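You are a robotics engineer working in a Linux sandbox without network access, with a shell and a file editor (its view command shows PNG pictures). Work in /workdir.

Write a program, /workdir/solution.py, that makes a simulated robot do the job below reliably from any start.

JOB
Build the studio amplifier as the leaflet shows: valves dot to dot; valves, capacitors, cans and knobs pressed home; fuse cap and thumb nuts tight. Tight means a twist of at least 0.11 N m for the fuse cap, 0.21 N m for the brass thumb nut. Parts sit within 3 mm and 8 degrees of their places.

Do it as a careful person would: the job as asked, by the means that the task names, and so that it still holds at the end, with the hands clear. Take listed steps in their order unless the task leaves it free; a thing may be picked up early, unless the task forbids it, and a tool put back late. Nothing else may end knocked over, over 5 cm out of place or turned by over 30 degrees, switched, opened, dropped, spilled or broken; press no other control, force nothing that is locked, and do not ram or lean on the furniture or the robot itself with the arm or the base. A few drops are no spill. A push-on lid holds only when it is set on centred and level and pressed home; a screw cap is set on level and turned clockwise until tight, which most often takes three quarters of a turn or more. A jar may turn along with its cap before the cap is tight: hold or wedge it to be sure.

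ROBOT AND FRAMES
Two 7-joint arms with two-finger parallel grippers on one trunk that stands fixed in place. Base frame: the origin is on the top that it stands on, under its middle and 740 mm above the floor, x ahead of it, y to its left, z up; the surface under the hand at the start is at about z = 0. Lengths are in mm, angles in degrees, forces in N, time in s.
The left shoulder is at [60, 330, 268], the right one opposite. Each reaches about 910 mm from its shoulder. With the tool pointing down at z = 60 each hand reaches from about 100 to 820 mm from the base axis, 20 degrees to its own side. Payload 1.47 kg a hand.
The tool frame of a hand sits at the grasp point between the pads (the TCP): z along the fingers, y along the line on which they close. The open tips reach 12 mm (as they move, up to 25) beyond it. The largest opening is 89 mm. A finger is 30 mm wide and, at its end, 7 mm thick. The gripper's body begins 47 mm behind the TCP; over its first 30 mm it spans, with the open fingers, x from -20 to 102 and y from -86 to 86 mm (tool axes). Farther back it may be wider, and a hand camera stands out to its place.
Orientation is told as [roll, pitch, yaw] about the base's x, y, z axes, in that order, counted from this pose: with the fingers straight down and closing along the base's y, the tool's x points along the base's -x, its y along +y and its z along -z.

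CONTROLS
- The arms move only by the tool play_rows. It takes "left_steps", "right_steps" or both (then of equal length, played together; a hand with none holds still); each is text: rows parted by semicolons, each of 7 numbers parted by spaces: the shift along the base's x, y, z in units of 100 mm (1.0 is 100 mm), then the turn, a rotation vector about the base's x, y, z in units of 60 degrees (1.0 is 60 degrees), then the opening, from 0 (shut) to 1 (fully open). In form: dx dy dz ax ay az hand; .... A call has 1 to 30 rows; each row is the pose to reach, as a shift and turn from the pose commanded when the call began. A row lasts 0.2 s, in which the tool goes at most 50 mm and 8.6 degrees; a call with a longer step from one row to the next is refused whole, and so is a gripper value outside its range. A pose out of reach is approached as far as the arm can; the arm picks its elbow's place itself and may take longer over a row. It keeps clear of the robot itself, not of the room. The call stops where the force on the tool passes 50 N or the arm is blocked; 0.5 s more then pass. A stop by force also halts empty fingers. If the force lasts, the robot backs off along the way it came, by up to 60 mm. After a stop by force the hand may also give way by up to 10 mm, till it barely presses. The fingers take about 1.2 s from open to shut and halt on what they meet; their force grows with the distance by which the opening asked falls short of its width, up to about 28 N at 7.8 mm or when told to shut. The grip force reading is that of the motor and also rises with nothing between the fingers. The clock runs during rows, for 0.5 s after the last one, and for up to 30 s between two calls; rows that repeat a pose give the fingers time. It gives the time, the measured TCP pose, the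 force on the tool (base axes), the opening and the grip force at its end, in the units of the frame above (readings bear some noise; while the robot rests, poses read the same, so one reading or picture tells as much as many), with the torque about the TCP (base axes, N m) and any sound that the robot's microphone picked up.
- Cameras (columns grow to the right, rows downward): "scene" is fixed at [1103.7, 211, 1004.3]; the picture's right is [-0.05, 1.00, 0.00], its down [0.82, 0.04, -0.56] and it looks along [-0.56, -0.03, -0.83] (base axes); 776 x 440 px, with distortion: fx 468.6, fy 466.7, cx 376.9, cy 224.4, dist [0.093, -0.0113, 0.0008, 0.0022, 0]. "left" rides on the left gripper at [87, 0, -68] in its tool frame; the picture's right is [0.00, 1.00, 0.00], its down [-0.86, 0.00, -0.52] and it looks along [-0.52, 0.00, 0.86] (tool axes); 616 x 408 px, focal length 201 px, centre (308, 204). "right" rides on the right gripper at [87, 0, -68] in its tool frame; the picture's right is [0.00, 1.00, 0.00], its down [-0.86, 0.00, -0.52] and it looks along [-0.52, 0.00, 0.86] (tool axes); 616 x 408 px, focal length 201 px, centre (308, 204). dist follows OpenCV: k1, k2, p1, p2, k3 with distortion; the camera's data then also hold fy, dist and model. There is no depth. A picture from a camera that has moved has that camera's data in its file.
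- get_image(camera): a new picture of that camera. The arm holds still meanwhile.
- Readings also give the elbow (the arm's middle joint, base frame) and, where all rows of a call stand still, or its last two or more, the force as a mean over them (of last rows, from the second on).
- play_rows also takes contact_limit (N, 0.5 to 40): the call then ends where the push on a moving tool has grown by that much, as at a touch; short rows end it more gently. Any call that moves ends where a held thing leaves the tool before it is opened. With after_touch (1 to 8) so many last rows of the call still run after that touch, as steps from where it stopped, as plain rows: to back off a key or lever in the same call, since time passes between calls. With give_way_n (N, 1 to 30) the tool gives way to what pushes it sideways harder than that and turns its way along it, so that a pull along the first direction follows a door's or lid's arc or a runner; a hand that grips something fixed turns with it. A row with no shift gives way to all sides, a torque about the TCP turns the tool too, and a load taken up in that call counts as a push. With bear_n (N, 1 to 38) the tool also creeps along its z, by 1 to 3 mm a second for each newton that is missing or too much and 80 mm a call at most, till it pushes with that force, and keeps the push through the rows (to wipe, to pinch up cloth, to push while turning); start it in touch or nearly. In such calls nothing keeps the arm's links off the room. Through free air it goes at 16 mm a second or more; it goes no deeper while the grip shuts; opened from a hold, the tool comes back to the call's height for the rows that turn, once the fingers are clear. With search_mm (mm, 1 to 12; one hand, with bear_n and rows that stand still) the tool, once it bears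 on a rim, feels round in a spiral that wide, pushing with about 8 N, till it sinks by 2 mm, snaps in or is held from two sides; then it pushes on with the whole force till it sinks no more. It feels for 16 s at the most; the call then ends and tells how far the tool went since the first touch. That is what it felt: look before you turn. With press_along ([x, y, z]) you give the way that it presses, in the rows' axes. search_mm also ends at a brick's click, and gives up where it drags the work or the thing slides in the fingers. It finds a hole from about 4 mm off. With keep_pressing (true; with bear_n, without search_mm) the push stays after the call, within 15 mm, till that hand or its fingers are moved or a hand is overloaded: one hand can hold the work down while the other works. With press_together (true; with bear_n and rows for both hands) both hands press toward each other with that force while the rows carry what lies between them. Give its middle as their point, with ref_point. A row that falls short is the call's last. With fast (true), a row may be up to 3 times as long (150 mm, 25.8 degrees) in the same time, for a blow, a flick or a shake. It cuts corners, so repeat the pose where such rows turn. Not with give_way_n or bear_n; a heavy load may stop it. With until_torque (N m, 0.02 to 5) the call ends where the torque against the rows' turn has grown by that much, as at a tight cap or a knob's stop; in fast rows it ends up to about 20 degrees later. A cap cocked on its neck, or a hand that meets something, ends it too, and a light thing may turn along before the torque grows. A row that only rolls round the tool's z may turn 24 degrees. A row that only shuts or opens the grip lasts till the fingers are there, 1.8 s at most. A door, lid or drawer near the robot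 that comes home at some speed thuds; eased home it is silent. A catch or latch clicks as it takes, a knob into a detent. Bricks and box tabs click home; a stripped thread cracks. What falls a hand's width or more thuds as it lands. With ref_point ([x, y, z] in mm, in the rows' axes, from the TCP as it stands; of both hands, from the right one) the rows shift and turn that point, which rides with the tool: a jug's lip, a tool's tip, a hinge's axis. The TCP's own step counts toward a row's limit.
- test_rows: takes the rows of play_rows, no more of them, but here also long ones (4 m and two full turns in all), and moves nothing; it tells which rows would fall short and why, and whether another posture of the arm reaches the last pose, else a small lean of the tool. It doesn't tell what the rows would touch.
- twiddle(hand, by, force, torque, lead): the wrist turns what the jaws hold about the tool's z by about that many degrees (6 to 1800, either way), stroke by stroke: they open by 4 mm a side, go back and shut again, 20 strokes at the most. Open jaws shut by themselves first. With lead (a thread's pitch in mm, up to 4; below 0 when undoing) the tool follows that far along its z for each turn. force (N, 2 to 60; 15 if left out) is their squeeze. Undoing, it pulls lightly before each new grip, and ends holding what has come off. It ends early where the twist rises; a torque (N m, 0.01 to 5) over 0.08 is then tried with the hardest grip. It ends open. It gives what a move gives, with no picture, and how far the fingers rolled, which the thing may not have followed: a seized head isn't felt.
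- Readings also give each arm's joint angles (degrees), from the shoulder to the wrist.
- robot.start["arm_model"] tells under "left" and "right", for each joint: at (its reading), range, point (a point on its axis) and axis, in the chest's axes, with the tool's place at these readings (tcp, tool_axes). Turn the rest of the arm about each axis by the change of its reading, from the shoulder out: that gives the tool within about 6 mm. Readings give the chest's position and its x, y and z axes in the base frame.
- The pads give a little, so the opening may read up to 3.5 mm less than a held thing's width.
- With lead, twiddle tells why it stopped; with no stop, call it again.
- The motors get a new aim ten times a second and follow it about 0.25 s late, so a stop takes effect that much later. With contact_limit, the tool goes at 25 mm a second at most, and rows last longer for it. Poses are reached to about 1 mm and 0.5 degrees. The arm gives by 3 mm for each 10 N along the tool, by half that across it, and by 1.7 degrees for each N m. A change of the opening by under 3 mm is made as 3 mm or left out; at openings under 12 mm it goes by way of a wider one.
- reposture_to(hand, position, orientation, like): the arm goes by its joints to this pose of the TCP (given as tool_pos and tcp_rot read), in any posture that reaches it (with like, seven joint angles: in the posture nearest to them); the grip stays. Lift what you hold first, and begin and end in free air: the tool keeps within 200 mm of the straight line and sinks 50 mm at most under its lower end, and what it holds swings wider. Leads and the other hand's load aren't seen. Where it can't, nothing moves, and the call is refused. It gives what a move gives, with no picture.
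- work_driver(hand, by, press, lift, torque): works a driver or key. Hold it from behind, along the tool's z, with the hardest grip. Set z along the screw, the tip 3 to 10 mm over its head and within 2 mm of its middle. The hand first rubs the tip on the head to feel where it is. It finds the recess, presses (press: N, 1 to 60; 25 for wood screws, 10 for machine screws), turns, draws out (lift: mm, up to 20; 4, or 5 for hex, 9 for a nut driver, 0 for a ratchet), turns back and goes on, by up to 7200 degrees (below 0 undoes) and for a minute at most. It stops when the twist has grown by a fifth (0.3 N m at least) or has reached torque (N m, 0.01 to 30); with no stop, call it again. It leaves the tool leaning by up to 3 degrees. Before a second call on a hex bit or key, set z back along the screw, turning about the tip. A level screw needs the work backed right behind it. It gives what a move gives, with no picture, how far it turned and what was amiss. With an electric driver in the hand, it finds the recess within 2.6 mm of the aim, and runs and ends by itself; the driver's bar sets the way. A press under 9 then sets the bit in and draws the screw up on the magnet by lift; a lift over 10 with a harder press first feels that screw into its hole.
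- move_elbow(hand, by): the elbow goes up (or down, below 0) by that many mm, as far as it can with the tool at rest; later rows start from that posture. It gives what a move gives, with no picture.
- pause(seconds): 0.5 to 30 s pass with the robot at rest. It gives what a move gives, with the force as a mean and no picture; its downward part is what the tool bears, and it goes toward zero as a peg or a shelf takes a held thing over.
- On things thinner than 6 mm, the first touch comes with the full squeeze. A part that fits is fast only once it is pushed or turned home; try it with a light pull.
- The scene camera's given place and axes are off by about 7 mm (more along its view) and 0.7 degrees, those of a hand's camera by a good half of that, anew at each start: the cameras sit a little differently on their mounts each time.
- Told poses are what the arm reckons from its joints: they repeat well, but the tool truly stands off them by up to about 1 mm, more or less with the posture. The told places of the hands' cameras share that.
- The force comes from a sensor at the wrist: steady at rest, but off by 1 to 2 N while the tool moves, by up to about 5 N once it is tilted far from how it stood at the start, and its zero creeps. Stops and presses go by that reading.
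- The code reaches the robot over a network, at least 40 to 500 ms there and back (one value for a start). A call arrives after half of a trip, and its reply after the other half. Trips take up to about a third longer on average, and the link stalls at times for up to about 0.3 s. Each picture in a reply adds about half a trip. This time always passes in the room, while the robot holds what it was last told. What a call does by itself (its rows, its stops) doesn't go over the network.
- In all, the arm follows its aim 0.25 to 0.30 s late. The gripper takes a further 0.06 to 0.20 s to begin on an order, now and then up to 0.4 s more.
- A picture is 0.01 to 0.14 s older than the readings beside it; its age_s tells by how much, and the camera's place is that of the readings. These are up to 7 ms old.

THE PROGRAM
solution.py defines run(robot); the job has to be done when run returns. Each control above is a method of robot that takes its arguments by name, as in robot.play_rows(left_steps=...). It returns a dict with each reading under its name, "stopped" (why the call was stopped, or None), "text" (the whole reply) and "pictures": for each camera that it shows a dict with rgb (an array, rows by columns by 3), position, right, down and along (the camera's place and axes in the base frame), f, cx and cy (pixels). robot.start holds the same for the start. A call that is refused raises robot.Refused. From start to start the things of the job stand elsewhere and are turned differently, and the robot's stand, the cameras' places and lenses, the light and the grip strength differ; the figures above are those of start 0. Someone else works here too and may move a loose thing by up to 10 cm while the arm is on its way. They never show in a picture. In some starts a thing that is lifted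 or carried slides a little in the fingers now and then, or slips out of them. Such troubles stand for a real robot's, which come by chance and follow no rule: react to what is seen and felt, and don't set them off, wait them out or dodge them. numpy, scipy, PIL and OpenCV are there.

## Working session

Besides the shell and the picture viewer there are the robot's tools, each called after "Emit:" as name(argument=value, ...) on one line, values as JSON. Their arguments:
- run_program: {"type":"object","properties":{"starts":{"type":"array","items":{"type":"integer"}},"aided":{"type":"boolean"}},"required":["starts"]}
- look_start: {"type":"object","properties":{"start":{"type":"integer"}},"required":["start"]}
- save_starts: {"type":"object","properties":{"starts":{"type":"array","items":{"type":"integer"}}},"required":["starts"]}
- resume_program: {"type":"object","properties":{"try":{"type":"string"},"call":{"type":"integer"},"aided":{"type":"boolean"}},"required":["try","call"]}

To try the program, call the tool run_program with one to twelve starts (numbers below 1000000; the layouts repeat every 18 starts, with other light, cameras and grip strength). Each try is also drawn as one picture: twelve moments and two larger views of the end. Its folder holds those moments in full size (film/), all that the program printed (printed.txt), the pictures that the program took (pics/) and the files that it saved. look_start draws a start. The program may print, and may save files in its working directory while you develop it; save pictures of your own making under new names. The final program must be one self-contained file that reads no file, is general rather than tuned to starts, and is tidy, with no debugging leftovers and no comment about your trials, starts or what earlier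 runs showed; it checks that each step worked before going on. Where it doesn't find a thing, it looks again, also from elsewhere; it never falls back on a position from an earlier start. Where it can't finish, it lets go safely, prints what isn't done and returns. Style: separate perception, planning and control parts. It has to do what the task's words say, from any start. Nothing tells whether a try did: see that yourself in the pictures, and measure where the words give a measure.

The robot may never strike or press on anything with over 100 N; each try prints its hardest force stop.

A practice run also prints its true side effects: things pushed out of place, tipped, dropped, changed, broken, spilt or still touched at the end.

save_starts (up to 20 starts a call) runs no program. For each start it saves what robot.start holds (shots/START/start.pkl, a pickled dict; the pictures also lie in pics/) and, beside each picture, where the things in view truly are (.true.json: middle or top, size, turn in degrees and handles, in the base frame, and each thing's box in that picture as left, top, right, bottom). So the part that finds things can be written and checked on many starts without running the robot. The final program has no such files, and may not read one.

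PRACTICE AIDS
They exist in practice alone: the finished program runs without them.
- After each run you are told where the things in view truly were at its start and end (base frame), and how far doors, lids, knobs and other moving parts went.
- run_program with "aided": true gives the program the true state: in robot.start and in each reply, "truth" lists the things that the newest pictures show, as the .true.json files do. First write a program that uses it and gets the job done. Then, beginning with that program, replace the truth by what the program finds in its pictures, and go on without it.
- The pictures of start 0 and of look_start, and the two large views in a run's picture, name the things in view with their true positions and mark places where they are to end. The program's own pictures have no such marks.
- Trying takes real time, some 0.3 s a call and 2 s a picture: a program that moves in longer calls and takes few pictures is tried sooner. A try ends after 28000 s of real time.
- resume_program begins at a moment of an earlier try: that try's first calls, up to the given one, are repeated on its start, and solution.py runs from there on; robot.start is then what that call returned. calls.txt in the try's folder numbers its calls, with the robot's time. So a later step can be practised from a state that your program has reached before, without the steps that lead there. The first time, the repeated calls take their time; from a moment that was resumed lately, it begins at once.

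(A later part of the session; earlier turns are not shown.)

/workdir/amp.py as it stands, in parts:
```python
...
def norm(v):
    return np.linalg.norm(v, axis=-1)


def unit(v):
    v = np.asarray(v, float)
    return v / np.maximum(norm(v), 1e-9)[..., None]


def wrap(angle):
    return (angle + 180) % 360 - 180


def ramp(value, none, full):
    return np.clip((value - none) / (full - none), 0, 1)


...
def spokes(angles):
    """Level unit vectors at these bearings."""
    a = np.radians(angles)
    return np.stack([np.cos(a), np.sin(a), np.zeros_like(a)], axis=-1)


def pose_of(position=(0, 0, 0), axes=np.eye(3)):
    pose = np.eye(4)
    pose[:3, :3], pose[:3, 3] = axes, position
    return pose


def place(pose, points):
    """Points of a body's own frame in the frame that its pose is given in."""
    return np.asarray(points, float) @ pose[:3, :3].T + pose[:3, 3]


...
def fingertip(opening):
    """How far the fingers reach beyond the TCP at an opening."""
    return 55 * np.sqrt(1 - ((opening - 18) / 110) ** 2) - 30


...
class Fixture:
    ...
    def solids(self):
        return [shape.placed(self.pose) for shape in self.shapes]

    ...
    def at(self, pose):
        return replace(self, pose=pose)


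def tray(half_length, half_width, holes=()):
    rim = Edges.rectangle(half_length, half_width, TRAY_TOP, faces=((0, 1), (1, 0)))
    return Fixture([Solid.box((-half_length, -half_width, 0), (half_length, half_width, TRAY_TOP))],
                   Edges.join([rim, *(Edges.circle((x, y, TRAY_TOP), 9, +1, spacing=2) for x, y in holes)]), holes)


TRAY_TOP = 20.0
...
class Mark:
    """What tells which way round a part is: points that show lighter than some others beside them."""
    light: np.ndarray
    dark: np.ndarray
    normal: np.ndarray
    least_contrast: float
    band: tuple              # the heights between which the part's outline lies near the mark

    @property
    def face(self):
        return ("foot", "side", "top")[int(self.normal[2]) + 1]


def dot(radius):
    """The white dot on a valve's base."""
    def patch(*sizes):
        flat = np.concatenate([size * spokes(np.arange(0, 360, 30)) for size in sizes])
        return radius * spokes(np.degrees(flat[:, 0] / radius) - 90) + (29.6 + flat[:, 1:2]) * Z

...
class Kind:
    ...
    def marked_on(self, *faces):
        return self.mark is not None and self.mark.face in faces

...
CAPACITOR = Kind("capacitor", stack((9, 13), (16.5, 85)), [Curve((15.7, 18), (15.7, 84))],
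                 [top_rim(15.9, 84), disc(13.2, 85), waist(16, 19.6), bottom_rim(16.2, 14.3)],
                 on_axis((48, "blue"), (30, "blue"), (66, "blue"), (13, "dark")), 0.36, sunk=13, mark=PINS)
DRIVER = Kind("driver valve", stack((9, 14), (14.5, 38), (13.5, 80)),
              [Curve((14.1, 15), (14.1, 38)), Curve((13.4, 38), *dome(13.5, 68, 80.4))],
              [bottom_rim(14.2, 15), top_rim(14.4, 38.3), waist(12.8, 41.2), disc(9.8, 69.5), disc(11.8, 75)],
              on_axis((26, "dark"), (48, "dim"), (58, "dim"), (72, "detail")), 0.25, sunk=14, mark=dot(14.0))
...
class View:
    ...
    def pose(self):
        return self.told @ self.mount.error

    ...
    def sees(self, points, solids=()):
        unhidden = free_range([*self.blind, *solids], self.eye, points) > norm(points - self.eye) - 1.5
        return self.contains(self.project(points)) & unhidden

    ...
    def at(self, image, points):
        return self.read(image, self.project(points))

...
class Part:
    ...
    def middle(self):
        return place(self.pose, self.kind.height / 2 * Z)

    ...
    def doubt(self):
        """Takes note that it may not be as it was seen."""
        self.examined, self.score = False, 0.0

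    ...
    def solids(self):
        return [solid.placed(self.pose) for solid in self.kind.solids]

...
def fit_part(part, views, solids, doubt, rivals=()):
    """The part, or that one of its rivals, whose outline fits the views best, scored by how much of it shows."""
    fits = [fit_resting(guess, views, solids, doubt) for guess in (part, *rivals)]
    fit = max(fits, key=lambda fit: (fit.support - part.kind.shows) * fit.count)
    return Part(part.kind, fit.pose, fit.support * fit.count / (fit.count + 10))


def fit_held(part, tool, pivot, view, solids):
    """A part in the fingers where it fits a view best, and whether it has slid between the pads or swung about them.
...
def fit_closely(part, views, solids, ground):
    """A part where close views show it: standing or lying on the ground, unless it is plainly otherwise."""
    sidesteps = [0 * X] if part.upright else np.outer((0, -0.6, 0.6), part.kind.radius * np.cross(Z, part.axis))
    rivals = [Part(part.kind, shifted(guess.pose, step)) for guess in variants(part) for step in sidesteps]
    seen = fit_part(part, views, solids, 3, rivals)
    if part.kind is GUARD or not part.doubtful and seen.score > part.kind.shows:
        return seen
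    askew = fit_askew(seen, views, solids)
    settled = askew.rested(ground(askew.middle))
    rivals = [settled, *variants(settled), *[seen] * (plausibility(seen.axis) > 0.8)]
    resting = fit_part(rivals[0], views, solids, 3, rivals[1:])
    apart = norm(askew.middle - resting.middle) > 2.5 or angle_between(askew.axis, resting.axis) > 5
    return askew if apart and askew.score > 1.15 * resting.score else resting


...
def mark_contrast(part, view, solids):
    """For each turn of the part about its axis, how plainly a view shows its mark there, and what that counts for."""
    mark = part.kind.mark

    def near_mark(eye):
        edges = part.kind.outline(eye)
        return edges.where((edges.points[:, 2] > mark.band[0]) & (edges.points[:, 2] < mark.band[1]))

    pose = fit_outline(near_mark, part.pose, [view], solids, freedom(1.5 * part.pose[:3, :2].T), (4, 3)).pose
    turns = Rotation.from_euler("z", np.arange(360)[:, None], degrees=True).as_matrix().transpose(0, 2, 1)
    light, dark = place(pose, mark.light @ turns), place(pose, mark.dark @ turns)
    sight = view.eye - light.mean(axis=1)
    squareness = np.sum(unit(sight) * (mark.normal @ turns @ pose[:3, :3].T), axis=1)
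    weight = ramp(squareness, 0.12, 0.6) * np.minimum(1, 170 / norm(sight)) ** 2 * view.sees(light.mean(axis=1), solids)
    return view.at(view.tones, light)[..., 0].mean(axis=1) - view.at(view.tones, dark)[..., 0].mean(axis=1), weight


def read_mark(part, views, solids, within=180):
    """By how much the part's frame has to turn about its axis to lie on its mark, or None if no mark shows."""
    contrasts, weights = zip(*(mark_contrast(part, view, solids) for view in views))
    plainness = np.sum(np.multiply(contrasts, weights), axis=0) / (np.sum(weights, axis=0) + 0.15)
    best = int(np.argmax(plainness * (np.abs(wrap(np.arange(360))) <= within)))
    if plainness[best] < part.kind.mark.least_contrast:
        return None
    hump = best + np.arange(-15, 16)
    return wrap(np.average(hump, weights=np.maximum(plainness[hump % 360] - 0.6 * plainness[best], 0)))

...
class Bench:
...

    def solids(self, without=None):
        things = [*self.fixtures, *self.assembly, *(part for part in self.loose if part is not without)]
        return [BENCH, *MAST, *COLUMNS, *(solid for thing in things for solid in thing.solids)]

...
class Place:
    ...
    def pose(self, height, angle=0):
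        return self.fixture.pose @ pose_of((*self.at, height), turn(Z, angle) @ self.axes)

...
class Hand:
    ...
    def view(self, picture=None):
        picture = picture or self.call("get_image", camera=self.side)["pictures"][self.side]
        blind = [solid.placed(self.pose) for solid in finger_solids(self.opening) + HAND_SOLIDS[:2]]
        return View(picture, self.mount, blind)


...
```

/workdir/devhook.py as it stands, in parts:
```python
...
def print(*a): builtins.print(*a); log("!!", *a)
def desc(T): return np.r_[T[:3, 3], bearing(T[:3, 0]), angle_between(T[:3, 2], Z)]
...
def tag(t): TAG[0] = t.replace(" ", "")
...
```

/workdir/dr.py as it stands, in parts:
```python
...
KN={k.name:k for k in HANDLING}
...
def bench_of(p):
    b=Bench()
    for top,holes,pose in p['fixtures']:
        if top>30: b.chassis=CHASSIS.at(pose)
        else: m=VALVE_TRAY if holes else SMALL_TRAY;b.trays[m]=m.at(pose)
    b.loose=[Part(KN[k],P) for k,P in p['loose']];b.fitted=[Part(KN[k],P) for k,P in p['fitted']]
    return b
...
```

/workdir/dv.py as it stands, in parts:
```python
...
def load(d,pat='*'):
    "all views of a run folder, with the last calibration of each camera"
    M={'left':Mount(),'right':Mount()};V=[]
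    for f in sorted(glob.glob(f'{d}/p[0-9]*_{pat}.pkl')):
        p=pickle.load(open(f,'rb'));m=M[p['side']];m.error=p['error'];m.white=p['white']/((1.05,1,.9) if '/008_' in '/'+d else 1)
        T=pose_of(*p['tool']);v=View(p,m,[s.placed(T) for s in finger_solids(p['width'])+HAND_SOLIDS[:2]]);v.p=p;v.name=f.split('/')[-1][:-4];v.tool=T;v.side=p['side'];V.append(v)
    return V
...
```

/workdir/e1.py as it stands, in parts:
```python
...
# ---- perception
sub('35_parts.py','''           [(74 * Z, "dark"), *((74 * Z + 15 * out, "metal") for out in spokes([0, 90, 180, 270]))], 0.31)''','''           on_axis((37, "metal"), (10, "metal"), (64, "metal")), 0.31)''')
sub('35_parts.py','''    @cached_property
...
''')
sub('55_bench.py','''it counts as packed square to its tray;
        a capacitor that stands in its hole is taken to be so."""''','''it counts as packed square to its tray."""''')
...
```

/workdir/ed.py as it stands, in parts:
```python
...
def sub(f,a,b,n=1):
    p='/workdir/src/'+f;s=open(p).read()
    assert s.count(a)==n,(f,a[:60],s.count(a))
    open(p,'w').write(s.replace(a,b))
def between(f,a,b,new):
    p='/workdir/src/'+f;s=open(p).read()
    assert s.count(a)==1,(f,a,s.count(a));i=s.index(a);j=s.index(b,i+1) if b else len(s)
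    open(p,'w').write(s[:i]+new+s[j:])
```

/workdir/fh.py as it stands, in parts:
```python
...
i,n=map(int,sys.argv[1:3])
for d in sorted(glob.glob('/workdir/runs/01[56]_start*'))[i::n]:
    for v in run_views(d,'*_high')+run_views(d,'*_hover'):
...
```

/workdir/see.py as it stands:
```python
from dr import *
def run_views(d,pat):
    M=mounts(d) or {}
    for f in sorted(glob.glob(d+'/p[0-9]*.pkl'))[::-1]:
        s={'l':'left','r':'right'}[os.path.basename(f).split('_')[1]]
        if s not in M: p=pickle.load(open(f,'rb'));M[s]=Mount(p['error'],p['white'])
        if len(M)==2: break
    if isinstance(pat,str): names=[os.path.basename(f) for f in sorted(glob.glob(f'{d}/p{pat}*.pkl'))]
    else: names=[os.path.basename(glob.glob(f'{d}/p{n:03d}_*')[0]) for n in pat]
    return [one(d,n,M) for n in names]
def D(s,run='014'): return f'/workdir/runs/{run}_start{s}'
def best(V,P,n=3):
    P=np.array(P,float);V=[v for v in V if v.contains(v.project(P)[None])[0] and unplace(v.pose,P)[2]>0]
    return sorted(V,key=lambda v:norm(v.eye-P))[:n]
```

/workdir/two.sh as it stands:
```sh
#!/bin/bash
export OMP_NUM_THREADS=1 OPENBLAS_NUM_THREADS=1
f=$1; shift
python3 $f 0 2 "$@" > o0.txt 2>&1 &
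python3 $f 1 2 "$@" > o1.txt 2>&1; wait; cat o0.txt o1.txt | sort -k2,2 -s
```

```bash
cd /workdir && cat > dt.py <<'E'
from see import *
import amp
i,n=map(int,sys.argv[1:3])
def mk(radius,angles):
    def patch(sizes,angles):
        flat=np.concatenate([size*spokes(np.array(angles)) for size in sizes])
        return radius*spokes(np.degrees(flat[:,0]/radius)-90)+(29.6+flat[:,1:2])*Z
    return Mark(patch((1.2,2.8),np.arange(0,360,30)),patch((6,7),angles),-Y,0.12,(14,42))
VAR={'all':np.arange(0,360,30),'vert':[70,90,110,250,270,290]}
def plain(part,views,S):
    c,w=zip(*(mark_contrast(part,v,S) for v in views))
    p=np.sum(np.multiply(c,w),axis=0)/(np.sum(w,axis=0)+0.15);b=int(np.argmax(p));h=b+np.arange(-15,16)
    return p[b],wrap(np.average(h,weights=np.maximum(p[h%360]-0.6*p[b],0)+1e-9))
R=[]
for d in sorted(glob.glob('/workdir/runs/01[56]_start*'))[i::n]:
    V=run_views(d,'*valve')+run_views(d,'*pins')
    ex={}
    for v in V:
        if 'guard' in v.name: continue
        b=bench_of(v.p);tag=v.name.split('_')[2]
        if tag.startswith('pins'):
            if not v.p['held']: continue
            nm,P=v.p['held'][0];q=Part(KN[nm],P);S=[];G=[v]
        elif tag.startswith(('high','hover')):
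            if not v.p['load']: continue
            nm,P=v.p['load'];S=b.solids();pads=place(v.tool,(fingertip(v.p['width'])-8)*Z);q=fit_held(Part(KN[nm],P),v.tool,pads,v,S)[0];G=[v]
        elif tag.startswith('over'):
            c=[q for q in b.loose if q.kind.name.replace(' ','') in tag]
            if not c: continue
            q=min(c,key=lambda q:norm((q.middle-v.tool[:3,3])[:2]));S=b.solids(without=q);q=fit_part(q,[v],S,2.5);G=[v]
        else: continue
        if not q.kind.marked_on('side') or not q.upright: continue
        out=[]
        for name,a in VAR.items():
            q.kind.mark=mk(14.0 if q.kind is DRIVER else 16.5,a);out+=plain(q,G,S)
        R.append((d[-3:],v.name,q.kind.name,*out))
pickle.dump(R,open(f'dt{i}.pkl','wb'))
E
time ./two.sh dt.py; python3 - <<'E'
import pickle,numpy as np
R=pickle.load(open('/workdir/dt0.pkl','rb'))+pickle.load(open('/workdir/dt1.pkl','rb'))
print(len(R))
for K in('driver valve','rectifier valve','output valve'):
  for tag in('over','high','hover','pins'):
    A=np.array([r[3:] for r in R if r[2]==K and '_'+tag in r[1]])
    if not len(A): continue
    for j,nm in((0,'all'),(2,'vert')):
        ok=abs(A[:,j+1])<20
        s=f'{K[:6]} {tag:5} {nm:4} n{len(A)} '
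        if ok.any(): s+=f'right {ok.sum()} plain pct {np.percentile(A[ok,j],[0,10,50]).round(2)} ang {A[ok&(A[:,j]>.12),j+1].mean():.1f}+-{A[ok&(A[:,j]>.12),j+1].std():.1f} '
        if (~ok).any(): s+=f'| wrong {(~ok).sum()} top {np.sort(A[~ok,j])[::-1][:4].round(2)}'
        print(s)
for r in R:
    if 'pins' in r[1] and 'valve' in r[2]: print(r[:3],np.round(r[3:],2))
E
```

```text
419
driver over  all  n55 right 48 plain pct [0.06 0.16 0.33] ang 0.3+-1.8 | wrong 7 top [0.25 0.02 0.02 0.02]
driver over  vert n55 right 48 plain pct [0.06 0.14 0.3 ] ang 0.2+-2.6 | wrong 7 top [0.23 0.03 0.02 0.02]
driver high  all  n64 right 52 plain pct [0.11 0.25 0.57] ang 0.6+-3.0 | wrong 12 top [0.09 0.08 0.08 0.07]
driver high  vert n64 right 52 plain pct [0.09 0.29 0.59] ang 0.7+-3.2 | wrong 12 top [0.08 0.06 0.06 0.06]
driver hover all  n61 right 48 plain pct [0.11 0.28 0.58] ang 0.4+-1.2 | wrong 13 top [0.13 0.12 0.11 0.11]
driver hover vert n61 right 48 plain pct [0.1  0.28 0.61] ang 0.5+-1.7 | wrong 13 top [0.11 0.1  0.1  0.1 ]
rectif over  all  n26 right 18 plain pct [0.01 0.01 0.03] ang 1.4+-0.0 | wrong 8 top [0.02 0.01 0.01 0.  ]
rectif over  vert n26 right 19 plain pct [0.01 0.01 0.02] ang 1.0+-0.0 | wrong 7 top [0.01 0.01 0.01 0.  ]
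rectif high  all  n33 right 22 plain pct [0.   0.08 0.19] ang 3.2+-2.1 | wrong 11 top [0.08 0.04 0.03 0.02]
rectif high  vert n33 right 22 plain pct [0.   0.1  0.21] ang 5.1+-2.4 | wrong 11 top [0.08 0.03 0.02 0.02]
rectif hover all  n40 right 30 plain pct [0.   0.03 0.07] ang 0.8+-1.4 | wrong 10 top [0.1  0.03 0.03 0.03]
rectif hover vert n40 right 30 plain pct [0.   0.02 0.07] ang 3.1+-2.0 | wrong 10 top [0.08 0.03 0.03 0.02]
output over  all  n47 right 33 plain pct [0.   0.01 0.03] ang 1.7+-2.0 | wrong 14 top [0.02 0.01 0.01 0.01]
output over  vert n47 right 28 plain pct [0.   0.01 0.04] ang nan+-nan | wrong 19 top [0.02 0.02 0.02 0.02]
output high  all  n46 right 37 plain pct [0.05 0.1  0.19] ang -1.0+-2.6 | wrong 9 top [0.04 0.03 0.03 0.02]
output high  vert n46 right 37 plain pct [0.04 0.11 0.2 ] ang -1.1+-3.6 | wrong 9 top [0.03 0.02 0.02 0.02]
output hover all  n47 right 38 plain pct [0.04 0.07 0.16] ang -0.3+-1.4 | wrong 9 top [0.04 0.03 0.03 0.03]
output hover vert n47 right 38 plain pct [0.03 0.07 0.15] ang -0.4+-2.1 | wrong 9 top [0.02 0.02 0.02 0.02]
real	0m17.986s
user	0m30.877s
sys	0m0.995s
<stdin>:11: RuntimeWarning: Mean of empty slice.
numpy/_core/_methods.py:144: RuntimeWarning: invalid value encountered in scalar divide
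  ret = ret.dtype.type(ret / rcount)
numpy/_core/_methods.py:222: RuntimeWarning: Degrees of freedom <= 0 for slice
  ret = _var(a, axis=axis, dtype=dtype, out=out, ddof=ddof,
numpy/_core/_methods.py:180: RuntimeWarning: invalid value encountered in divide
  arrmean = um.true_divide(arrmean, div, out=arrmean,
numpy/_core/_methods.py:214: RuntimeWarning: invalid value encountered in scalar divide
  ret = ret.dtype.type(ret / rcount)
```

```bash
cd /workdir && sed -i "s/if not q.kind.marked_on('side') or not q.upright: continue/if not q.kind.marked_on('side') or not (q.upright or tag.startswith('pins')): continue/; s#runs/01\[56\]_start#runs/01[456]_start#" dt.py && ./two.sh dt.py; python3 - <<'E'
import pickle,numpy as np
R=pickle.load(open('/workdir/dt0.pkl','rb'))+pickle.load(open('/workdir/dt1.pkl','rb'))
for r in sorted(R):
    if 'pins' in r[1] and 'valve' in r[2]: print(r[:3],np.round(r[3:],2))
E
grep -n -A25 "STEP rectifier" runs/016_start114/log.txt | cut -c1-170 | head -5; grep -n "PINS\|EXAMINE rect\|Setback" runs/016_start114/log.txt
```

```text
('112', 'p086_l_pins.pkl', 'driver valve') [   0.37 -124.08    0.26 -125.49]
('114', 'p084_l_pins.pkl', 'rectifier valve') [ 1.0000e-01 -9.9990e+01  1.0000e-02 -1.0134e+02]
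('114', 'p085_l_pins.pkl', 'rectifier valve') [ 0.21 -0.65  0.02 -0.92]
519:STEP rectifier valve (-62, 0) cpu68
520-  #405 t832 l play24 fast p[470.4 620.3 419.7] h-30.0 l0.2 F[ 0.  -0.2 -0.1] T[0.03, 0.0, -0.01] w51.5 q[-20   9 -18  75   3  96 113]
521-  #406 t837 r play14 fast p[ 492.7 -181.7  529.3] h-181.0 l0.1 F[ 0.2 -0.3 -0.2] T[0.05, 0.02, -0.01] w89.0 q[ 18  14   2  46   0 120  20]
522-  #407 t841 r play10 fast p[191.6 107.  529.5] h-31.8 l0.3 F[ 0.1 -0.2 -0.4] T[0.02, 0.02, 0.0] w89.0 q[ 51  16  35  46 -11 121 -69]
523-  #408 t843 r play12 fast p[107.7 135.  353.9] h-1.9 l19.1 F[-0.1 -0.2 -0.5] T[0.03, -0.04, 0.02] w89.0 q[ 50  -2  43 100 -18  84 -83] ['right hand out of reach, appr
533:EXAMINE rectifier valve True 0.50 at[167.8 140.1   0.2  45.2   0. ] [167.8 140.1   0.2  45.2   0. ] mark None
553:PINS mark -0.7 at[418.8 157.7 322.6 173.7  54.6]
669:!! Setback: the rectifier valve finds no way in.
694:EXAMINE rectifier valve True 0.47 at[ 172.7   22.6   20.  -175.6    0. ] [ 172.7   22.6   20.  -175.6    0. ] mark 139.2
```

```bash
cd /workdir && cat src/65_grasps.py
```

```text
# ======================================================================================================================
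# Planning: grasps and places
# ======================================================================================================================

SPINS = np.arange(0, 360, 10)
ANY_WAY, EITHER_WAY, ONE_WAY = tuple(SPINS), (0, 180), (0,)
STANDOFF, SHOVE_GAP = 85.0, 5.0
BENCH_MARGIN = 30.0          # how far outside the outline round the fixtures a part may be left


@dataclass
class Handling:
    """How a kind of part is held and put in. Clear, strands, seat and home are heights of its foot over the bench."""
    hold: float              # the height on the part at which the pads take it
    inset: float             # how far the fingertips reach past that point
    lean: int                # how far the tool may lean while it puts the part in
    turns: tuple             # the ways round in which it fits
    clear: float             # nothing of its socket is higher than this
    strands: float           # where it stops if it misses the socket
    seat: float              # how far the hand takes it down
    home: float              # where it ends
    snaps: bool = False      # whether it has to be pressed home
    torque: float = 0.0      # the twist (N m) to which it is screwed down
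    thread: int = 0          # about how far it turns on its way from seat to home
    totter: int = 0          # how far it may be tilted when it is let go and still come to stand


HANDLING = {KNOB: Handling(12, 8, 30, ONE_WAY, 66, 66, 53, 53, snaps=True, totter=20),
            FUSE: Handling(32, 7, 30, ANY_WAY, 77, 77, 57, 52),
            CAP: Handling(17, 9, 30, ANY_WAY, 90, 77, 73, 68, torque=0.2, thread=1080, totter=20),
            CAPACITOR: Handling(68, 16, 0, EITHER_WAY, 50, 50, 37, 37, snaps=True),
            DRIVER: Handling(57, 16, 0, ONE_WAY, 59, 50, 36, 36, snaps=True),
            CAN: Handling(56, 16, 20, EITHER_WAY, 116, 59, 50, 50, snaps=True),
            OUTPUT: Handling(79, 19, 0, ONE_WAY, 50, 50, 36, 36, snaps=True),
            RECTIFIER: Handling(75, 17, 0, ONE_WAY, 50, 50, 36, 36, snaps=True),
            GUARD: Handling(13, 7.5, 20, EITHER_WAY, 170, 164, 153, 150),
            NUT: Handling(11, 6, 20, ANY_WAY, 183, 183, 177.5, 171, torque=0.32, thread=2100, totter=10)}


@dataclass
class Place:
    """Where a part is to be put, in the frame of a fixture, with heights of its foot as in Handling."""
    fixture: Fixture
    at: tuple
    turns: tuple
    clear: float
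    strands: float
    seat: float
    axes: np.ndarray = field(default_factory=lambda: np.eye(3))

    def pose(self, height, angle=0):
        return self.fixture.pose @ pose_of((*self.at, height), turn(Z, angle) @ self.axes)

    def beside(self, shift):
        return replace(self, at=self.at + (shift @ self.fixture.pose[:3, :3])[:2])

    def tilted(self, axes, rise):
        return replace(self, axes=axes, clear=self.clear + rise, strands=self.strands + rise, seat=self.seat + rise)

    @property
    def flat(self):
        return self.seat == self.strands

    def takes(self, height):
        """Whether a part whose foot is at this height has found its way in."""
        return self.flat or height < max(self.seat + 2.5, (self.seat + self.strands) / 2)


def socket_for(kind, at, bench):
    handling = HANDLING[kind]
    return Place(bench.chassis, at, handling.turns, handling.clear, handling.strands, handling.seat)


@dataclass
class Grasp:
    side: str
    grip: np.ndarray         # the tool's pose in the part's frame
    opening: float
    place: Place
    cost: float


@dataclass
class Shove:
    side: str
    start: np.ndarray        # the poses of the shut fingers
    end: np.ndarray


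def grip_on(kind, spin, pitch=0, retreat=0.0):
    if kind is KNOB:
        spin = (spin // 45 + 0.5) * 45                               # the pads lie on two of its eight flats
    handling, axes = HANDLING[kind], tool_axes(spin, pitch)
    return pose_of(handling.hold * Z - (fingertip(kind.width) - handling.inset + retreat) * axes[:, 2], axes)


@lru_cache(maxsize=None)
def spare_grips(kind):
    """The grips that can lift a round part at all, with the fingers pointing toward its +x: their poses, the part's
    size between the pads, and how poor a hold each gives."""
    heights, step, found = np.arange(0.5, kind.height), np.clip(kind.radius // 4, 2, 5), []
    radii, skin = kind.radius_at(heights), np.concatenate([solid.skin(12) for solid in kind.solids])
    shifts = np.arange(0, kind.height / 2 + 16, step)
    shifts = np.r_[-shifts[:0:-1], shifts]
    for pitch, roll in [*product(range(0, 181, 10), (0, 180)), (90, 90), (90, -90)]:
        axes, endwise = tool_axes(0, pitch) @ turn(Z, roll), roll % 180 != 0
        for aside, ahead in product(shifts, shifts):
            deepest = kind.radius - 1.8 - aside * axes[0, 0] - 15 * abs(axes[0, 0])      # for a part that lies flat
            ahead += deepest / axes[0, 2] % step if axes[0, 2] > 0.7 else 2
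            tips = pose_of(kind.height / 2 * Z + axes @ (aside, 0, ahead), axes)
            x, _, z = unplace(tips, heights[:, None] * Z).T
            widest = np.max(radii, where=(abs(x) < 16) & (z < 1), initial=0)
            pinched = (abs(x) < 14) & (z < -1) & (z > -33) & (radii > max(widest - 1, 0))
            if pinched.sum() < (3 if kind.height < 40 else 8):
                continue
            span = kind.height if endwise else 2 * widest + 0.8
            grip = tips @ pose_of(-fingertip(span) * Z)
            if clearance(HAND_SOLIDS, unplace(grip, skin)).min() > 4:
                cost = (1.5 * max(0, 10 - pinched.sum()) + max(0, 8 + z[pinched].min()) + abs(x[pinched].mean()) / 3
                        + abs(heights[pinched].mean() - HANDLING[kind].hold) / 6 + endwise * kind.height / 8)
                found.append((grip, round(span), cost))
    return [np.array(column) for column in zip(*found)]


def backed(tools, distance):
    """Tool poses moved as nearly upward as they can go without the pads touching what lies between them."""
    tools = np.array(tools)
    closing = tools[..., :3, 1]
    tools[..., :3, 3] += distance * unit(Z - closing[..., 2:] * closing)
    return tools


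def tightness(linkage, tools, width, slack, solids):
    """How tight it is to come down to each tool pose and move the fingers there; infinite where it can't be done."""
    tips = np.concatenate([solid.skin(15) for solid in finger_solids(width + slack)[:2]])
    fine = clearance(solids, tips @ tools[:, :3, :3].transpose(0, 2, 1) + tools[:, None, :3, 3], 3).min(axis=1) >= 1.2
    strain = np.zeros(len(tools))
    if fine.any():
        joints, reached = linkage.posture_for(np.concatenate([tools[fine], backed(tools[fine], STANDOFF)]))
        strain[fine] = linkage.strain(joints).reshape(2, -1).max(axis=0)
        fine[fine] = reached.reshape(2, -1).all(axis=0) & (linkage.forearm_clearance(joints[:fine.sum()], solids) > 5)
    room = np.full(len(tools), 10.0)
    for opening, rise in [(width, 0), *product([width + slack], (0, 9, 35, 65))]:
        if fine.any():
            found = hand_clearance(backed(tools[fine], rise), opening, solids)
            room[fine] = np.minimum(room[fine], found if rise else 10)
            fine[fine] = found >= (2.5 if rise else 1.2)
    return np.where(fine, (10 - room) ** 2 / 6 + 8 * strain, np.inf)


def turning(starts, ends):
    """A small cost for each turn of the hand from one pose to another."""
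    return abs(wrap(bearing(ends[..., :3, 1].T) - bearing(starts[..., :3, 1].T))).T / 120


def slant_cost(up):
    """What speaks against a tool with the vertical along this direction of its frame: pads that are not level with
    each other, or fingers that lie too flat."""
    roll = abs(up[..., 1])
    return np.where((up[..., 2] < -0.3) & (roll < 0.52), 30 * roll, np.inf)


def picking_costs(part, linkage, solids, pitch, slack):
    """Grips from all sides of a part, as deep as the ground allows, and how hard it is to take it by each."""
    kind, slant = part.kind, np.radians(pitch)
    cost = slant_cost(np.array([part.pose[2] @ grip_on(kind, spin, pitch) for spin in SPINS]))
    if kind is GUARD:
        cost[SPINS % 180 != 0] = np.inf
    elif kind.marked_on("side"):
        cost += 6 * ramp(abs(wrap(SPINS - 90)), 20, 70) ** 2         # keeps the dot in the camera's sight
    usable = np.isfinite(cost)
    for retreat in np.arange(0, HANDLING[kind].inset + 7.5 * abs(np.sin(slant)) - 3.5 * abs(np.cos(slant)), 2.0):
        grips = np.array([grip_on(kind, spin, pitch, retreat) for spin in SPINS])
        total = cost + retreat / 8
        if usable.any():
            total[usable] += tightness(linkage, part.pose @ grips[usable], kind.width, slack, solids)
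        if np.isfinite(total).any() or not usable.any():
            break
    return grips, total


def plan_grasp(part, spot, lean, linkages, solids):
    """The easiest of the usual grasps by which a part can be taken and put in a place, or None.
    The linkages are given by side, the preferred arm first."""
    best = None
    choices = [(8 * rank + abs(pitch) / 3 + (14 - slack) / 2, side, pitch, slack)
               for (rank, side), pitch, slack in product(enumerate(linkages), range(-lean, lean + 1, 10), (14, 7))]
    for prior, side, pitch, slack in sorted(choices):
        if best and prior >= best.cost:
            break
        grips, cost = picking_costs(part, linkages[side], solids, pitch, slack)
        cost[part.tried(side, grips)] = np.inf
        if prior + cost.min() + 1 < (best.cost if best else np.inf):
            seats = spot.pose(spot.seat) @ grips
            ends = (np.arange(len(SPINS))[:, None] + np.array(spot.turns) // 10) % len(SPINS)
            seat_cost, needed = np.full(len(SPINS), np.inf), np.unique(ends[np.isfinite(cost)])
            seat_cost[needed] = tightness(linkages[side], seats[needed], part.kind.width, 9, solids)
            total = prior + cost + (seat_cost[ends] + turning((part.pose @ grips)[:, None], seats[ends])).min(axis=1)
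            if total.min() < (best.cost if best else np.inf):
                best = Grasp(side, grips[total.argmin()], part.kind.width + slack, spot, total.min())
    return best


def releases(kind, rest):
    """For each spare grip, how to let the part go on level ground so that it comes to rest tilted by this much
    (0 is upright, 90 lying): its tilt as it is let go, the height of its foot then, and what speaks against that."""
    grips, totter, options = spare_grips(kind)[0], HANDLING[kind].totter, []
    skin = np.concatenate([solid.skin(4) for solid in kind.solids])
    corners = np.concatenate([solid.skin(400) for solid in finger_solids(kind.width) + HAND_SOLIDS])
    margins = np.where(corners[:, 2] < -40, 5, 1.7)
    for tilt in rest + np.arange(0, totter * (rest < 180) + 1, 10):
        up = turn(Y, tilt)[2]
        rise, ups = -(skin @ up).min(), up @ grips[:, :3, :3]
        drop = np.maximum(0, (margins - ups @ corners.T).max(axis=1) - grips[:, :3, 3] @ up - rise)
        cost = (tilt - rest) / 5 + 2 * drop + slant_cost(ups) + (angle_between(ups, -Z) / 25) ** 2
        options.append([np.full(len(grips), tilt), rise + drop, np.where(drop <= 6 * (totter > 0), cost, np.inf)])
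    options = np.array(options)
    return options[options[:, 2].argmin(axis=0), :, np.arange(len(grips))].T


def easiest_place(linkage, grip, span, places, tilt, rise, solids):
    """How hard it is to let go of a part in the best of these places, tilted and raised as given, and that place."""
    spots = [spot.tilted(turn(Y, tilt), rise) for spot in places]
    ways = [(rank, spot.pose(spot.seat, angle) @ grip) for rank, spot in enumerate(spots) for angle in spot.turns[::3]]
    ranks, seats = (np.array(column) for column in zip(*ways))
    cost = tightness(linkage, seats, span, 9, solids) + np.minimum(ranks, 12) / 4
    return cost.min(), spots[ranks[cost.argmin()]]


def plan_regrasp(part, rest, places, linkages, solids):
    """An easy grasp of any sort by which a round part can be brought to rest in one of the places, or None."""
    grips, spans, holds = spare_grips(part.kind)
    tilts, rises, letting_go = releases(part.kind, rest)
    spins = np.array([pose_of(axes=turn(Z, spin)) for spin in SPINS])
    ups = np.einsum("si,nij->snj", (part.pose @ spins)[:, 2, :3], grips[:, :3, :3])
    priors = holds + letting_go + slant_cost(ups) + (angle_between(ups, -Z) / 25) ** 2
    order = np.argsort(priors, axis=None)[:np.isfinite(priors).sum()]

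    @lru_cache(maxsize=None)
    def best_place(side, index):
        return easiest_place(linkages[side], grips[index], spans[index], places, tilts[index], rises[index], solids)

    best = None
    for chunk in np.array_split(order, len(order) // 400 + 1):
        if not places or not len(chunk) or best and priors.flat[chunk[0]] + 6 > best.cost:
            break
        spin, index = np.unravel_index(chunk, priors.shape)
        turned = spins[spin] @ grips[index]
        for (rank, side), slack, span in product(enumerate(linkages), (14, 7), np.unique(spans[index])):
            group = np.flatnonzero((spans[index] == span) & ~part.tried(side, turned))
            cost = priors.flat[chunk[group]] + 8 * rank + (14 - slack) / 2
            if not len(group) or span + slack > FULL_OPENING or best and cost[0] + 6 > best.cost:
                continue
            cost += tightness(linkages[side], part.pose @ turned[group], span, slack, solids)
            for total, i in sorted(zip(cost, group))[:3]:
                if total < (best.cost - 2 if best else np.inf):
                    seat_cost, spot = best_place(side, index[i])
                    if total + seat_cost < (best.cost if best else np.inf):
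                        spot = spot.tilted(spot.axes @ spins[spin[i], :3, :3].T, 0)
                        best = Grasp(side, turned[i], span + slack, spot, total + seat_cost)
    return best


def room_beside(kind, pose, solids):
    """How much room there would be beside a part that rests at this pose."""
    points = np.concatenate([solid.placed(pose).skin(14) for solid in kind.solids])
    return clearance([solid for solid in solids if solid.top > points[:, 2].min() + 3], points, 80).min()


def standing_places(part, bench):
    """Free places where a part can be stood upright, first those on its own tray: holes for a capacitor's two pins,
    else flat spots."""
    kind, home, solids, chosen = part.kind, bench.tray_of(part.kind), bench.solids(without=part), []
    for tray in sorted(bench.trays.values(), key=lambda tray: tray is not home):
        flats = [at for at in product([0] if kind is GUARD else range(-72, 73, 36), range(-108, 109, 36))
                 if all(norm(np.subtract(at, hole)) > 24 for hole in tray.holes)]
        spots, seat = (tray.holes, TRAY_TOP - kind.sunk) if kind is CAPACITOR else (flats, TRAY_TOP)
        places = [Place(tray, at, EITHER_WAY if kind is GUARD else ANY_WAY, TRAY_TOP, TRAY_TOP, seat) for at in spots]
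        feet = np.reshape([spot.pose(0)[:3, 3] for spot in places], (-1, 3))
        crowding = np.array([max(0, 60 - room_beside(kind, spot.pose(TRAY_TOP), solids)) for spot in places])
        costs = 4 * crowding + abs(norm((feet - SHOULDERS[nearest_side(tray.pose[:3, 3])])[:, :2]) - 450)
        chosen += [places[i] for i in np.argsort(costs) if crowding[i] < 46][:7 if tray is home else 3]
    return chosen


@lru_cache(maxsize=None)
def standing_grip(kind):
    """The best grip for standing up a part that lies in the open along +x, with the tilt and rise at which it is let go."""
    grips, spans, holds = spare_grips(kind)
    tilts, rises, letting_go = releases(kind, 0)
    tools = pose_of(kind.radius * Z, turn(Y, 90)) @ grips
    costs = holds + letting_go + slant_cost(tools[:, 2, :3])
    best = next(i for i in np.argsort(costs) if hand_clearance(tools[[i]], spans[i], [BENCH])[0] > 2)
    return grips[best], tilts[best], rises[best]


def lying_places(part, bench, linkages, stands):
    """Clear places on or between the fixtures where a part can be laid down so that one of the arms can stand it up."""
    kind, tray, solids = part.kind, bench.trays[VALVE_TRAY], bench.obstacles(without=part)
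    feet, yaws = np.hsplit(np.array(list(product(range(-90, 800, 20), range(-240, 240, 20), [0], range(0, 360, 45)))), [3])
    axes = place(tray.pose, feet[:, None] + np.linspace(0, kind.height, 5)[:, None] * spokes(yaws))
    edges = (axes[:, :, None] + 22 * spokes(np.arange(0, 360, 45))).reshape(len(feet), -1, 3)
    levels = bench.ground(edges)
    usable = (np.ptp(levels, axis=1) == 0) & (levels[:, 0] < PLATE) & (bench.outside(axes).max(axis=1) < BENCH_MARGIN)
    usable[usable] = clearance(solids, edges[usable] + (levels[usable, :, None] + kind.radius + 5) * Z).min(axis=1) > kind.radius
    spots = [Place(tray, tuple(feet[i, :2]), tuple(yaws[i]), *[levels[i, 0]] * 3)
             for i in sorted(np.flatnonzero(usable), key=lambda i: norm(axes[i, 2] - part.middle) + 3 * max(0, bench.outside(axes[i, 2])))]
    grip, tilt, rise = standing_grip(kind)
    tools = np.array([spot.tilted(turn(Y, 90), 0).pose(spot.seat + kind.radius, *spot.turns) @ grip for spot in spots])
    costs = np.full(len(spots), np.inf)
    for linkage in linkages.values():
        if spots and stands and easiest_place(linkage, grip, kind.width, stands, tilt, rise, solids)[0] < np.inf:
            costs = np.minimum(costs, tightness(linkage, tools, kind.width, 14, solids))
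    chosen = []
    for spot, cost in zip(spots, costs):
        if cost < 14 and all(spot.turns != other.turns or norm(np.subtract(spot.at, other.at)) > 50 for other in chosen):
            chosen.append(spot)
    return chosen[:40]


def plan_move(part, socket, bench, linkages):
    """The grasp that takes a part to its socket, or else to a place from which that is easier; None if there is none."""
    solids = bench.obstacles(without=part)
    grasp = part.upright and plan_grasp(part, socket, HANDLING[part.kind].lean, linkages, solids)
    if grasp:
        return grasp
    stands = standing_places(part, bench)
    if part.kind is GUARD:
        return next(filter(None, (plan_grasp(part, spot, 30, linkages, solids) for spot in stands)), None)
    elsewhere = [spot for spot in stands if norm((spot.pose(0)[:3, 3] - part.middle)[:2]) > 20]
    return (plan_regrasp(part, 0, elsewhere if part.upright else stands, linkages, solids)
            or plan_regrasp(part, 90, lying_places(part, bench, linkages, stands), linkages, solids)
            or part.axis[2] < -0.7 and plan_regrasp(part, 180, elsewhere, linkages, solids) or None)


def shifts_to_room(part, bench, solids):
    """Level shifts, as direction and distance, by which a part can slide to where a hand has more room; the best first."""
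    skin = np.concatenate([solid.skin(8) for solid in part.solids])
    walls = [solid for solid in solids if solid.top > skin[:, 2].min() + 3]
    angles, distances = np.arange(0, 360, 15), np.arange(0, 241, 8)
    ways = spokes(angles + bearing(part.axis))
    shifts = ways[:, None] * distances[:, None]
    middles, touching = part.middle + shifts, min(clearance(walls, skin).min(), 0)
    free = ((clearance(walls, shifts[:, :, None] + skin, 1).min(axis=2) > touching - 1.5)
            & (bench.outside(middles) < max(BENCH_MARGIN, bench.outside(part.middle)))
            & ((bench.ground(middles + 12 * ways[:, None]) == PLATE) == (bench.ground(part.middle) == PLATE)))
    heights, needs = np.array([(0, part.kind.radius + 18), (30, 45), (75, 60), (115, 70)]).T
    room = np.minimum((clearance(walls, middles[:, :, None] + heights[:, None] * Z, 80) - needs).min(axis=2), 0)
    aslant = 6 * np.sin(np.radians(2 * angles[:, None])) ** 2 * (abs(part.axis[2]) < 0.7)
    gain = np.where(np.logical_and.accumulate(free, axis=1), room - room[0, 0] - distances / 25 - aslant, 0)
    return [(ways[i], distances[gain[i].argmax()]) for i in np.argsort(-gain.max(axis=1)) if gain[i].max() > 2]


def plan_shove(part, bench, linkages):
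    """How shut fingers can push a part that no grasp reaches to where there is more room, or None."""
    solids, fingers = bench.obstacles(without=part), np.concatenate([solid.skin(7) for solid in finger_solids(0)[:4]])
    leans = [(0, 0), *product((20, 40), range(0, 360, 45))]
    for way, distance in shifts_to_room(part, bench, solids):
        starts, priors = [], []
        for heading, (lean, toward), aside, rise in product(range(0, 360, 90), leans, (0, -0.5, 0.5), (-0.4, 0.3)):
            axes = turn(spokes(toward), lean) @ tool_axes(bearing(way) + heading)
            tips = part.middle + aside * part.kind.radius * np.cross(Z, way) - fingertip(0) * axes[:, 2]
            tips[2] = part.middle[2] + rise * part.kind.radius - (fingers @ axes[2]).min()
            gaps = clearance(part.solids, tips + fingers @ axes.T - np.arange(0, 120, 2)[:, None, None] * way).min(axis=1)
            starts.append(pose_of(tips - 2 * np.argmax(gaps > SHOVE_GAP - 1) * way, axes))
            priors.append(lean / 10 + 6 * abs(aside) + 3 * rise + 2 * (heading % 180 == 0))
        for side, linkage in linkages.items():
            cost = priors + tightness(linkage, np.array(starts), 0, 0, [*solids, *part.solids])
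            for i in np.argsort(cost)[:min(40, np.isfinite(cost).sum())]:
                end = shifted(starts[i], (distance + SHOVE_GAP) * way)
                if np.isfinite(tightness(linkage, np.array(glide(starts[i], end, 12, 8)), 0, 0, solids)).all():
                    return Shove(side, starts[i], end)
    return None


def plan_turn(linkage, tool, load, spot, solids):
    """Which way round to put a held part in a place, or None if no way leaves room for the hand."""
    seats = np.array([spot.pose(spot.seat + (5 if spot.flat else 2), angle) @ inverse(load.pose) for angle in spot.turns])
    cost = tightness(linkage, seats, load.span, 7, solids) + turning(tool, seats)
    return spot.turns[int(cost.argmin())] if np.isfinite(cost.min()) else None


def turning_room(linkage, joints, tool, centre, way, opening, solids):
    """How far a hand can turn about the vertical through a point: anticlockwise for way 1, clockwise for -1."""
    angles = way * np.arange(10, 301, 10)
    tools = np.array([swung(tool, turn(Z, angle), centre) for angle in angles])
    rolled = -linkage.roll * way * joints[6] + abs(angles)
    free = linkage.posture_for(tools)[1] & (rolled < 155) & (hand_clearance(backed(tools, 4), opening, solids) > 4)
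    return 10 * int(np.argmin(np.append(free, False)))


def nearest_side(point):
    return min(SHOULDERS, key=lambda side: norm(SHOULDERS[side] - point))


def rest_pose(side):
    outward = np.sign(SHOULDERS[side][1])
    return pose_of((470, outward * 620, 420), tool_axes(-outward * 30))


def showing_poses(side, roll, chassis):
    """Poses over the chassis, the lowest first, in which a hand points what it holds toward the other arm's side."""
    toward = -90 * np.sign(SHOULDERS[side][1])
    return [spun(pose_of(chassis[:3, 3] + (ahead, -0.5 * toward, height), tool_axes(share * toward, 55)), roll)
            for height, ahead, share in product((300, 370, 450), (0, 50), (1, 0.8))]


def facing_poses(part):
    """Poses from which a hand's camera sees the foot and the upper side of a part that the other hand shows."""
    return [camera_on(place(part.pose, 8 * Z), distance, angle, elevation, 90 - elevation - 12)
            for distance, elevation, angle in product((135, 160), (0, 10), fanned(bearing(part.axis), 12, 1))]
```

```bash
cd /workdir && cat c14.py; grep -n "fit_closely" *.py src/* | grep -v "^amp\|^solution"
```

```text
"lost-part cases of a run: views of the second survey, the close looks that followed, and the truth"
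from see import *
import re
TN={'capacitor':'can capacitor','knob':'fluted knob','fuse':'cartridge fuse'}
def cases14(run='014'):
    for d in sorted(glob.glob(f'/workdir/runs/{run}_*')):
        L=open(d+'/log.txt').read().split('\n');n=0
        for i,l in enumerate(L):
            if l.startswith('DROP'):
                K=KN[l[5:]];j=next((j for j in range(i,len(L)) if L[j].startswith('SEARCH 20')),None)
                if j is None or any(x.startswith(('DROP','RESULT')) for x in L[i+1:j]): continue
                again=[x.split()[1] for x in L[i:j] if x.startswith('  pic') and 'again' in x]
                k=next((k for k in range(j+1,len(L)) if L[k].startswith(('EXAMINE','STOCK','SEARCH'))),j)
                close=[x.split()[1] for x in L[j:k] if x.startswith('  pic') and 'examine' in x]
                n+=1;yield dict(id=f"{d.split('start')[-1]}.{n}",d=d,K=K,again=again,close=close)
def load_case(c):
    d=c['d'];M=mounts(d);S=[one(d,os.path.basename(f),M) for f in sorted(glob.glob(d+'/p*survey.pkl'))];V=[one(d,n,M) for n in c['again']]
    p0=pickle.load(open(sorted(glob.glob(d+'/p*'+'.pkl'))[len(S)],'rb'));now=bench_of(V[0].p).loose;first=[s for q in bench_of(p0).loose if q.kind is c['K'] and all(o.kind is not q.kind or norm(o.middle-q.middle)>8 for o in now) for s in q.solids]
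    for v in V: v.compare(min([e for e in S if e.side==v.side],key=lambda e:pose_gap(e.tool,v.tool)),first)
    b=bench_of(V[0].p);K=c['K'];T={tuple(t['centre']):t for v in V[-6:]+V[8:11] for t in v.p['truth'] or [] if t['name']==TN.get(K.name,K.name)}
    known=[q.middle for q in b.loose+b.assembly if q.kind is K];T=[t for t in T.values() if all(norm(m-t['centre'])>12 for m in known)]
    return V,b,T,[one(d,n,M) for n in c['close']]
def terr(q,T):
    if not T: return 'notruth'
    t=min(T,key=lambda t:norm(q.middle-t['centre']));a=angle_between(q.axis,Z);da=abs(a-t['tilt'])
    if q.kind is FUSE: da=min(da,abs(180-a-t['tilt']))
    return f"e{norm(q.middle-t['centre']):.0f}/{da:.0f}"
def vol_of(c,V,b):
    f=f"/tmp/vol15_{c['id']}.npz";vol=ColourVolume.__new__(ColourVolume)
    if os.path.exists(f): z=np.load(f);vol.origin,vol.shape,vol.agreement,vol.compared=z['o'],z['s'],z['a'],True
    else: vol=ColourVolume(V,b.solids(),b.chassis.pose[:3,3],600);np.savez_compressed(f,o=vol.origin,s=vol.shape,a=vol.agreement)
    return vol
if __name__=='__main__':
    import amp
    for c in list(cases14())[int(sys.argv[1])::int(sys.argv[2])]:
        if sys.argv[3:] and c['id'] not in sys.argv[3:]: continue
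        t0=time.time();V,b,T,C=load_case(c);K=c['K'];vol=vol_of(c,V,b)
        amp.ColourVolume=lambda *a:vol;t1=time.time()
        F=find_parts([K]*3,V,b.solids(),None,None,b.ground);amp.ColourVolume=ColourVolume;t2=time.time()
        s=f"{c['id']} {K.name[-6:].strip().replace(' ','_')} tilt{T[0]['tilt'] if T else '?'} "+' '.join(f"{q.score:.2f}:{terr(q,T)}" for q in F)
        if F and C and min(norm(unit(F[0].middle-v.eye)-v.pose[:3,2]) for v in C)<.5:
            q=amp.fit_closely(F[0],C,b.solids(),b.ground) if hasattr(amp,'fit_closely') else fit_part(F[0],C,b.solids(),3,variants(F[0]));s+=f" -> {q.score:.2f}/{K.shows}:{terr(q,T)}"+('' if T else f' {q.middle.round()} {q.axis}')
        print(s,f'{t2-t1:.0f}+{time.time()-t2:.0f}s',flush=True)
c14.py:42:            q=amp.fit_closely(F[0],C,b.solids(),b.ground) if hasattr(amp,'fit_closely') else fit_part(F[0],C,b.solids(),3,variants(F[0]));s+=f" -> {q.score:.2f}/{K.shows}:{terr(q,T)}"+('' if T else f' {q.middle.round()} {q.axis}')
devhook.py:62:for n_ in ("fit_part", "fit_closely", "fit_held", "fit_fixture", "read_mark"): spy(n_)
devhook.py:72:wrap_method(Scout, "examine", lambda s, q: tag("examine" + q.kind.name), lambda s, r, q: log("EXAMINE", q.kind.name, r, f"{WORLD.pop('fit_closely', q).score:.2f}", err(q), desc(q.pose), mk()))
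mock.py:34:    Hand.view=view;amp.fit_closely=amp.fit_part=lambda p,*a:replace(p,score=1);sc.finds_holder_empty=lambda h:False;amp.read_mark=lambda *a:0
mock3.py:23:    Hand.view=view;sc.finds_holder_empty=lambda h:False;amp.fit_closely=amp.fit_part=lambda p,*a,**k:replace(p,score=1);amp.read_mark=lambda *a:0
src/50_finding.py:258:def fit_closely(part, views, solids, ground):
src/75_scout.py:121:        seen = fit_closely(part, views, solids, self.bench.ground) if views else part
```

```bash
cd /workdir && python3 - <<'E'
from ed import *
sub('50_finding.py','''def fit_closely(part, views, solids, ground):
    """A part where close views show it: standing or lying on the ground, unless it is plainly otherwise."""''','''def fit_closely(part, views, solids, ground, holes):
    """A part where close views show it: on the ground or in one of the holes, unless it is plainly otherwise."""''')
sub('50_finding.py','''    resting = fit_part(rivals[0], views, solids, 3, rivals[1:])
''','''    rivals += [Part(part.kind, pose_of(hole - part.kind.sunk * Z, rival.pose[:3, :3]))
               for rival, hole in product(rivals[:2], holes) if rival.upright and norm((hole - rival.middle)[:2]) < 8]
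    resting = fit_part(rivals[0], views, solids, 3, rivals[1:])
''')
sub('75_scout.py','fit_closely(part, views, solids, self.bench.ground) if','fit_closely(part, views, solids, self.bench.ground, self.bench.holes) if')
sub('55_bench.py','''    def solids(self, without=None):''','''    @property
    def holes(self):
        return [place(tray.pose, (*hole, TRAY_TOP)) for tray in self.trays.values() for hole in tray.holes]

    def solids(self, without=None):''')
sub('35_parts.py','''    band: tuple              # the heights between which the part's outline lies near the mark
''','''    band: tuple              # the heights between which the part's outline lies near the mark
    glint: np.ndarray = None # those of the darker points that a glint along the part would light as well
''')
between('35_parts.py','''    def patch(*sizes):''','def beside','''    def patch(sizes, angles=range(0, 360, 30)):
        flat = np.concatenate([size * spokes(angles) for size in sizes])
        return radius * spokes(np.degrees(flat[:, 0] / radius) - 90) + (29.6 + flat[:, 1:2]) * Z

    return Mark(patch((1.2, 2.8)), patch((6, 7)), -Y, 0.12, (14, 42), patch((6, 7), (70, 90, 110, 250, 270, 290)))


''')
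between('50_finding.py','''    light, dark = place(pose, mark.light @ turns)''','def read_mark','''    spots = place(pose, mark.light.mean(axis=0) @ turns)
    squareness = np.sum(unit(view.eye - spots) * (mark.normal @ turns @ pose[:3, :3].T), axis=1)
    weight = ramp(squareness, 0.12, 0.6) * np.minimum(1, 170 / norm(view.eye - spots)) ** 2 * view.sees(spots, solids)

    def brightness(points):
        return view.at(view.tones, place(pose, points @ turns))[..., 0].mean(axis=1)

    contrast = brightness(mark.light) - brightness(mark.dark)
    if mark.glint is not None:
        contrast = np.minimum(contrast, 2 * np.maximum(brightness(mark.light) - brightness(mark.glint), 0))
    return contrast, weight


''')
E
./mk.sh; grep -n "def spokes" -A5 amp.py
sed -i 's/amp.fit_closely(F\[0\],C,b.solids(),b.ground)/amp.fit_closely(F[0],C,b.solids(),b.ground,b.holes)/' c14.py
cat > dt2.py <<'E'
from see import *
import amp16
K16={k.name:k for k in amp16.HANDLING}
i,n=map(int,sys.argv[1:3])
N=0
for d in sorted(glob.glob('/workdir/runs/01[56]_start*'))[i::n]:
    V=run_views(d,'*valve')+run_views(d,'*pins')+run_views(d,'*knob')+run_views(d,'*pointer')
    for v in V:
        if 'guard' in v.name: continue
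        b=bench_of(v.p);tag=v.name.split('_')[2]
        if tag.startswith('pins'):
            if not v.p['held']: continue
            nm,P=v.p['held'][0];q=Part(KN[nm],P);S=[];G=[v]
        elif tag.startswith(('high','hover')):
            if not v.p['load']: continue
            nm,P=v.p['load'];S=b.solids();pads=place(v.tool,(fingertip(v.p['width'])-8)*Z);q=fit_held(Part(KN[nm],P),v.tool,pads,v,S)[0];G=[v]
        elif tag.startswith('over'):
            c=[q for q in b.loose if q.kind.name.replace(' ','') in tag]
            if not c: continue
            q=min(c,key=lambda q:norm((q.middle-v.tool[:3,3])[:2]));S=b.solids(without=q);q=fit_part(q,[v],S,2.5);G=[v]
        else: continue
        if not q.kind.mark or not (q.upright or tag.startswith('pins')): continue
        a=read_mark(q,G,S);o=amp16.read_mark(amp16.Part(K16[q.kind.name],q.pose),G,S);N+=1
        if (a is None)!=(o is None) or a is not None and abs(wrap(a-o))>1: print('x',d[-3:],v.name,a,o)
print('x n',N)
E
./two.sh dt2.py
cat > fc.py <<'E'
from see import *
d=D(116,'016');V=run_views(d,[57,58,59]);b=bench_of(V[0].p)
q=min([q for q in b.loose if q.kind is CAPACITOR],key=lambda q:norm(q.middle[:2]-(179,-145)));q.doubt();print(desc(q.pose))
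r=fit_closely(q,V,b.solids(without=q),b.ground,b.holes);print(r.score,desc(r.pose))
E
python3 fc.py
```

```text
61:def spokes(angles):
62-    """Level unit vectors at these bearings."""
63-    a = np.radians(angles)
64-    return np.stack([np.cos(a), np.sin(a), np.zeros_like(a)], axis=-1)
65-
66-
x 114 p085_l_pins.pkl None -0.6504509119670274
x n 348
x n 321
[ 179.33 -144.63   35.66   44.8     0.36]
0.7012729832039404 [ 179.25 -145.16    7.     44.83    0.  ]
```

```bash
cd /workdir && export OMP_NUM_THREADS=1 OPENBLAS_NUM_THREADS=1 && (python3 mock.py 0 1 2 3 4 5 6 7 8 > m0.txt 2>&1 & python3 mock.py 9 10 11 12 13 14 15 16 17 > m1.txt 2>&1; wait); grep -c . m0.txt m1.txt; grep -i "FAILED\|Traceback\|Setback" m0.txt m1.txt | head; tail -3 m0.txt m1.txt | cut -c1-200
```

```text
m0.txt:9
m1.txt:9
m0.txt:5 t1156 calls498 pics112 short0 [5, 5] [5, 5] knoR1 [10, 270] capR1 [capacitor: Setback: there is no clear way for the hand.] capR5 shiR1 recR2 outR1 valR1 [300, 300] [290, 280]tail: option used in invalid context -- 3
```

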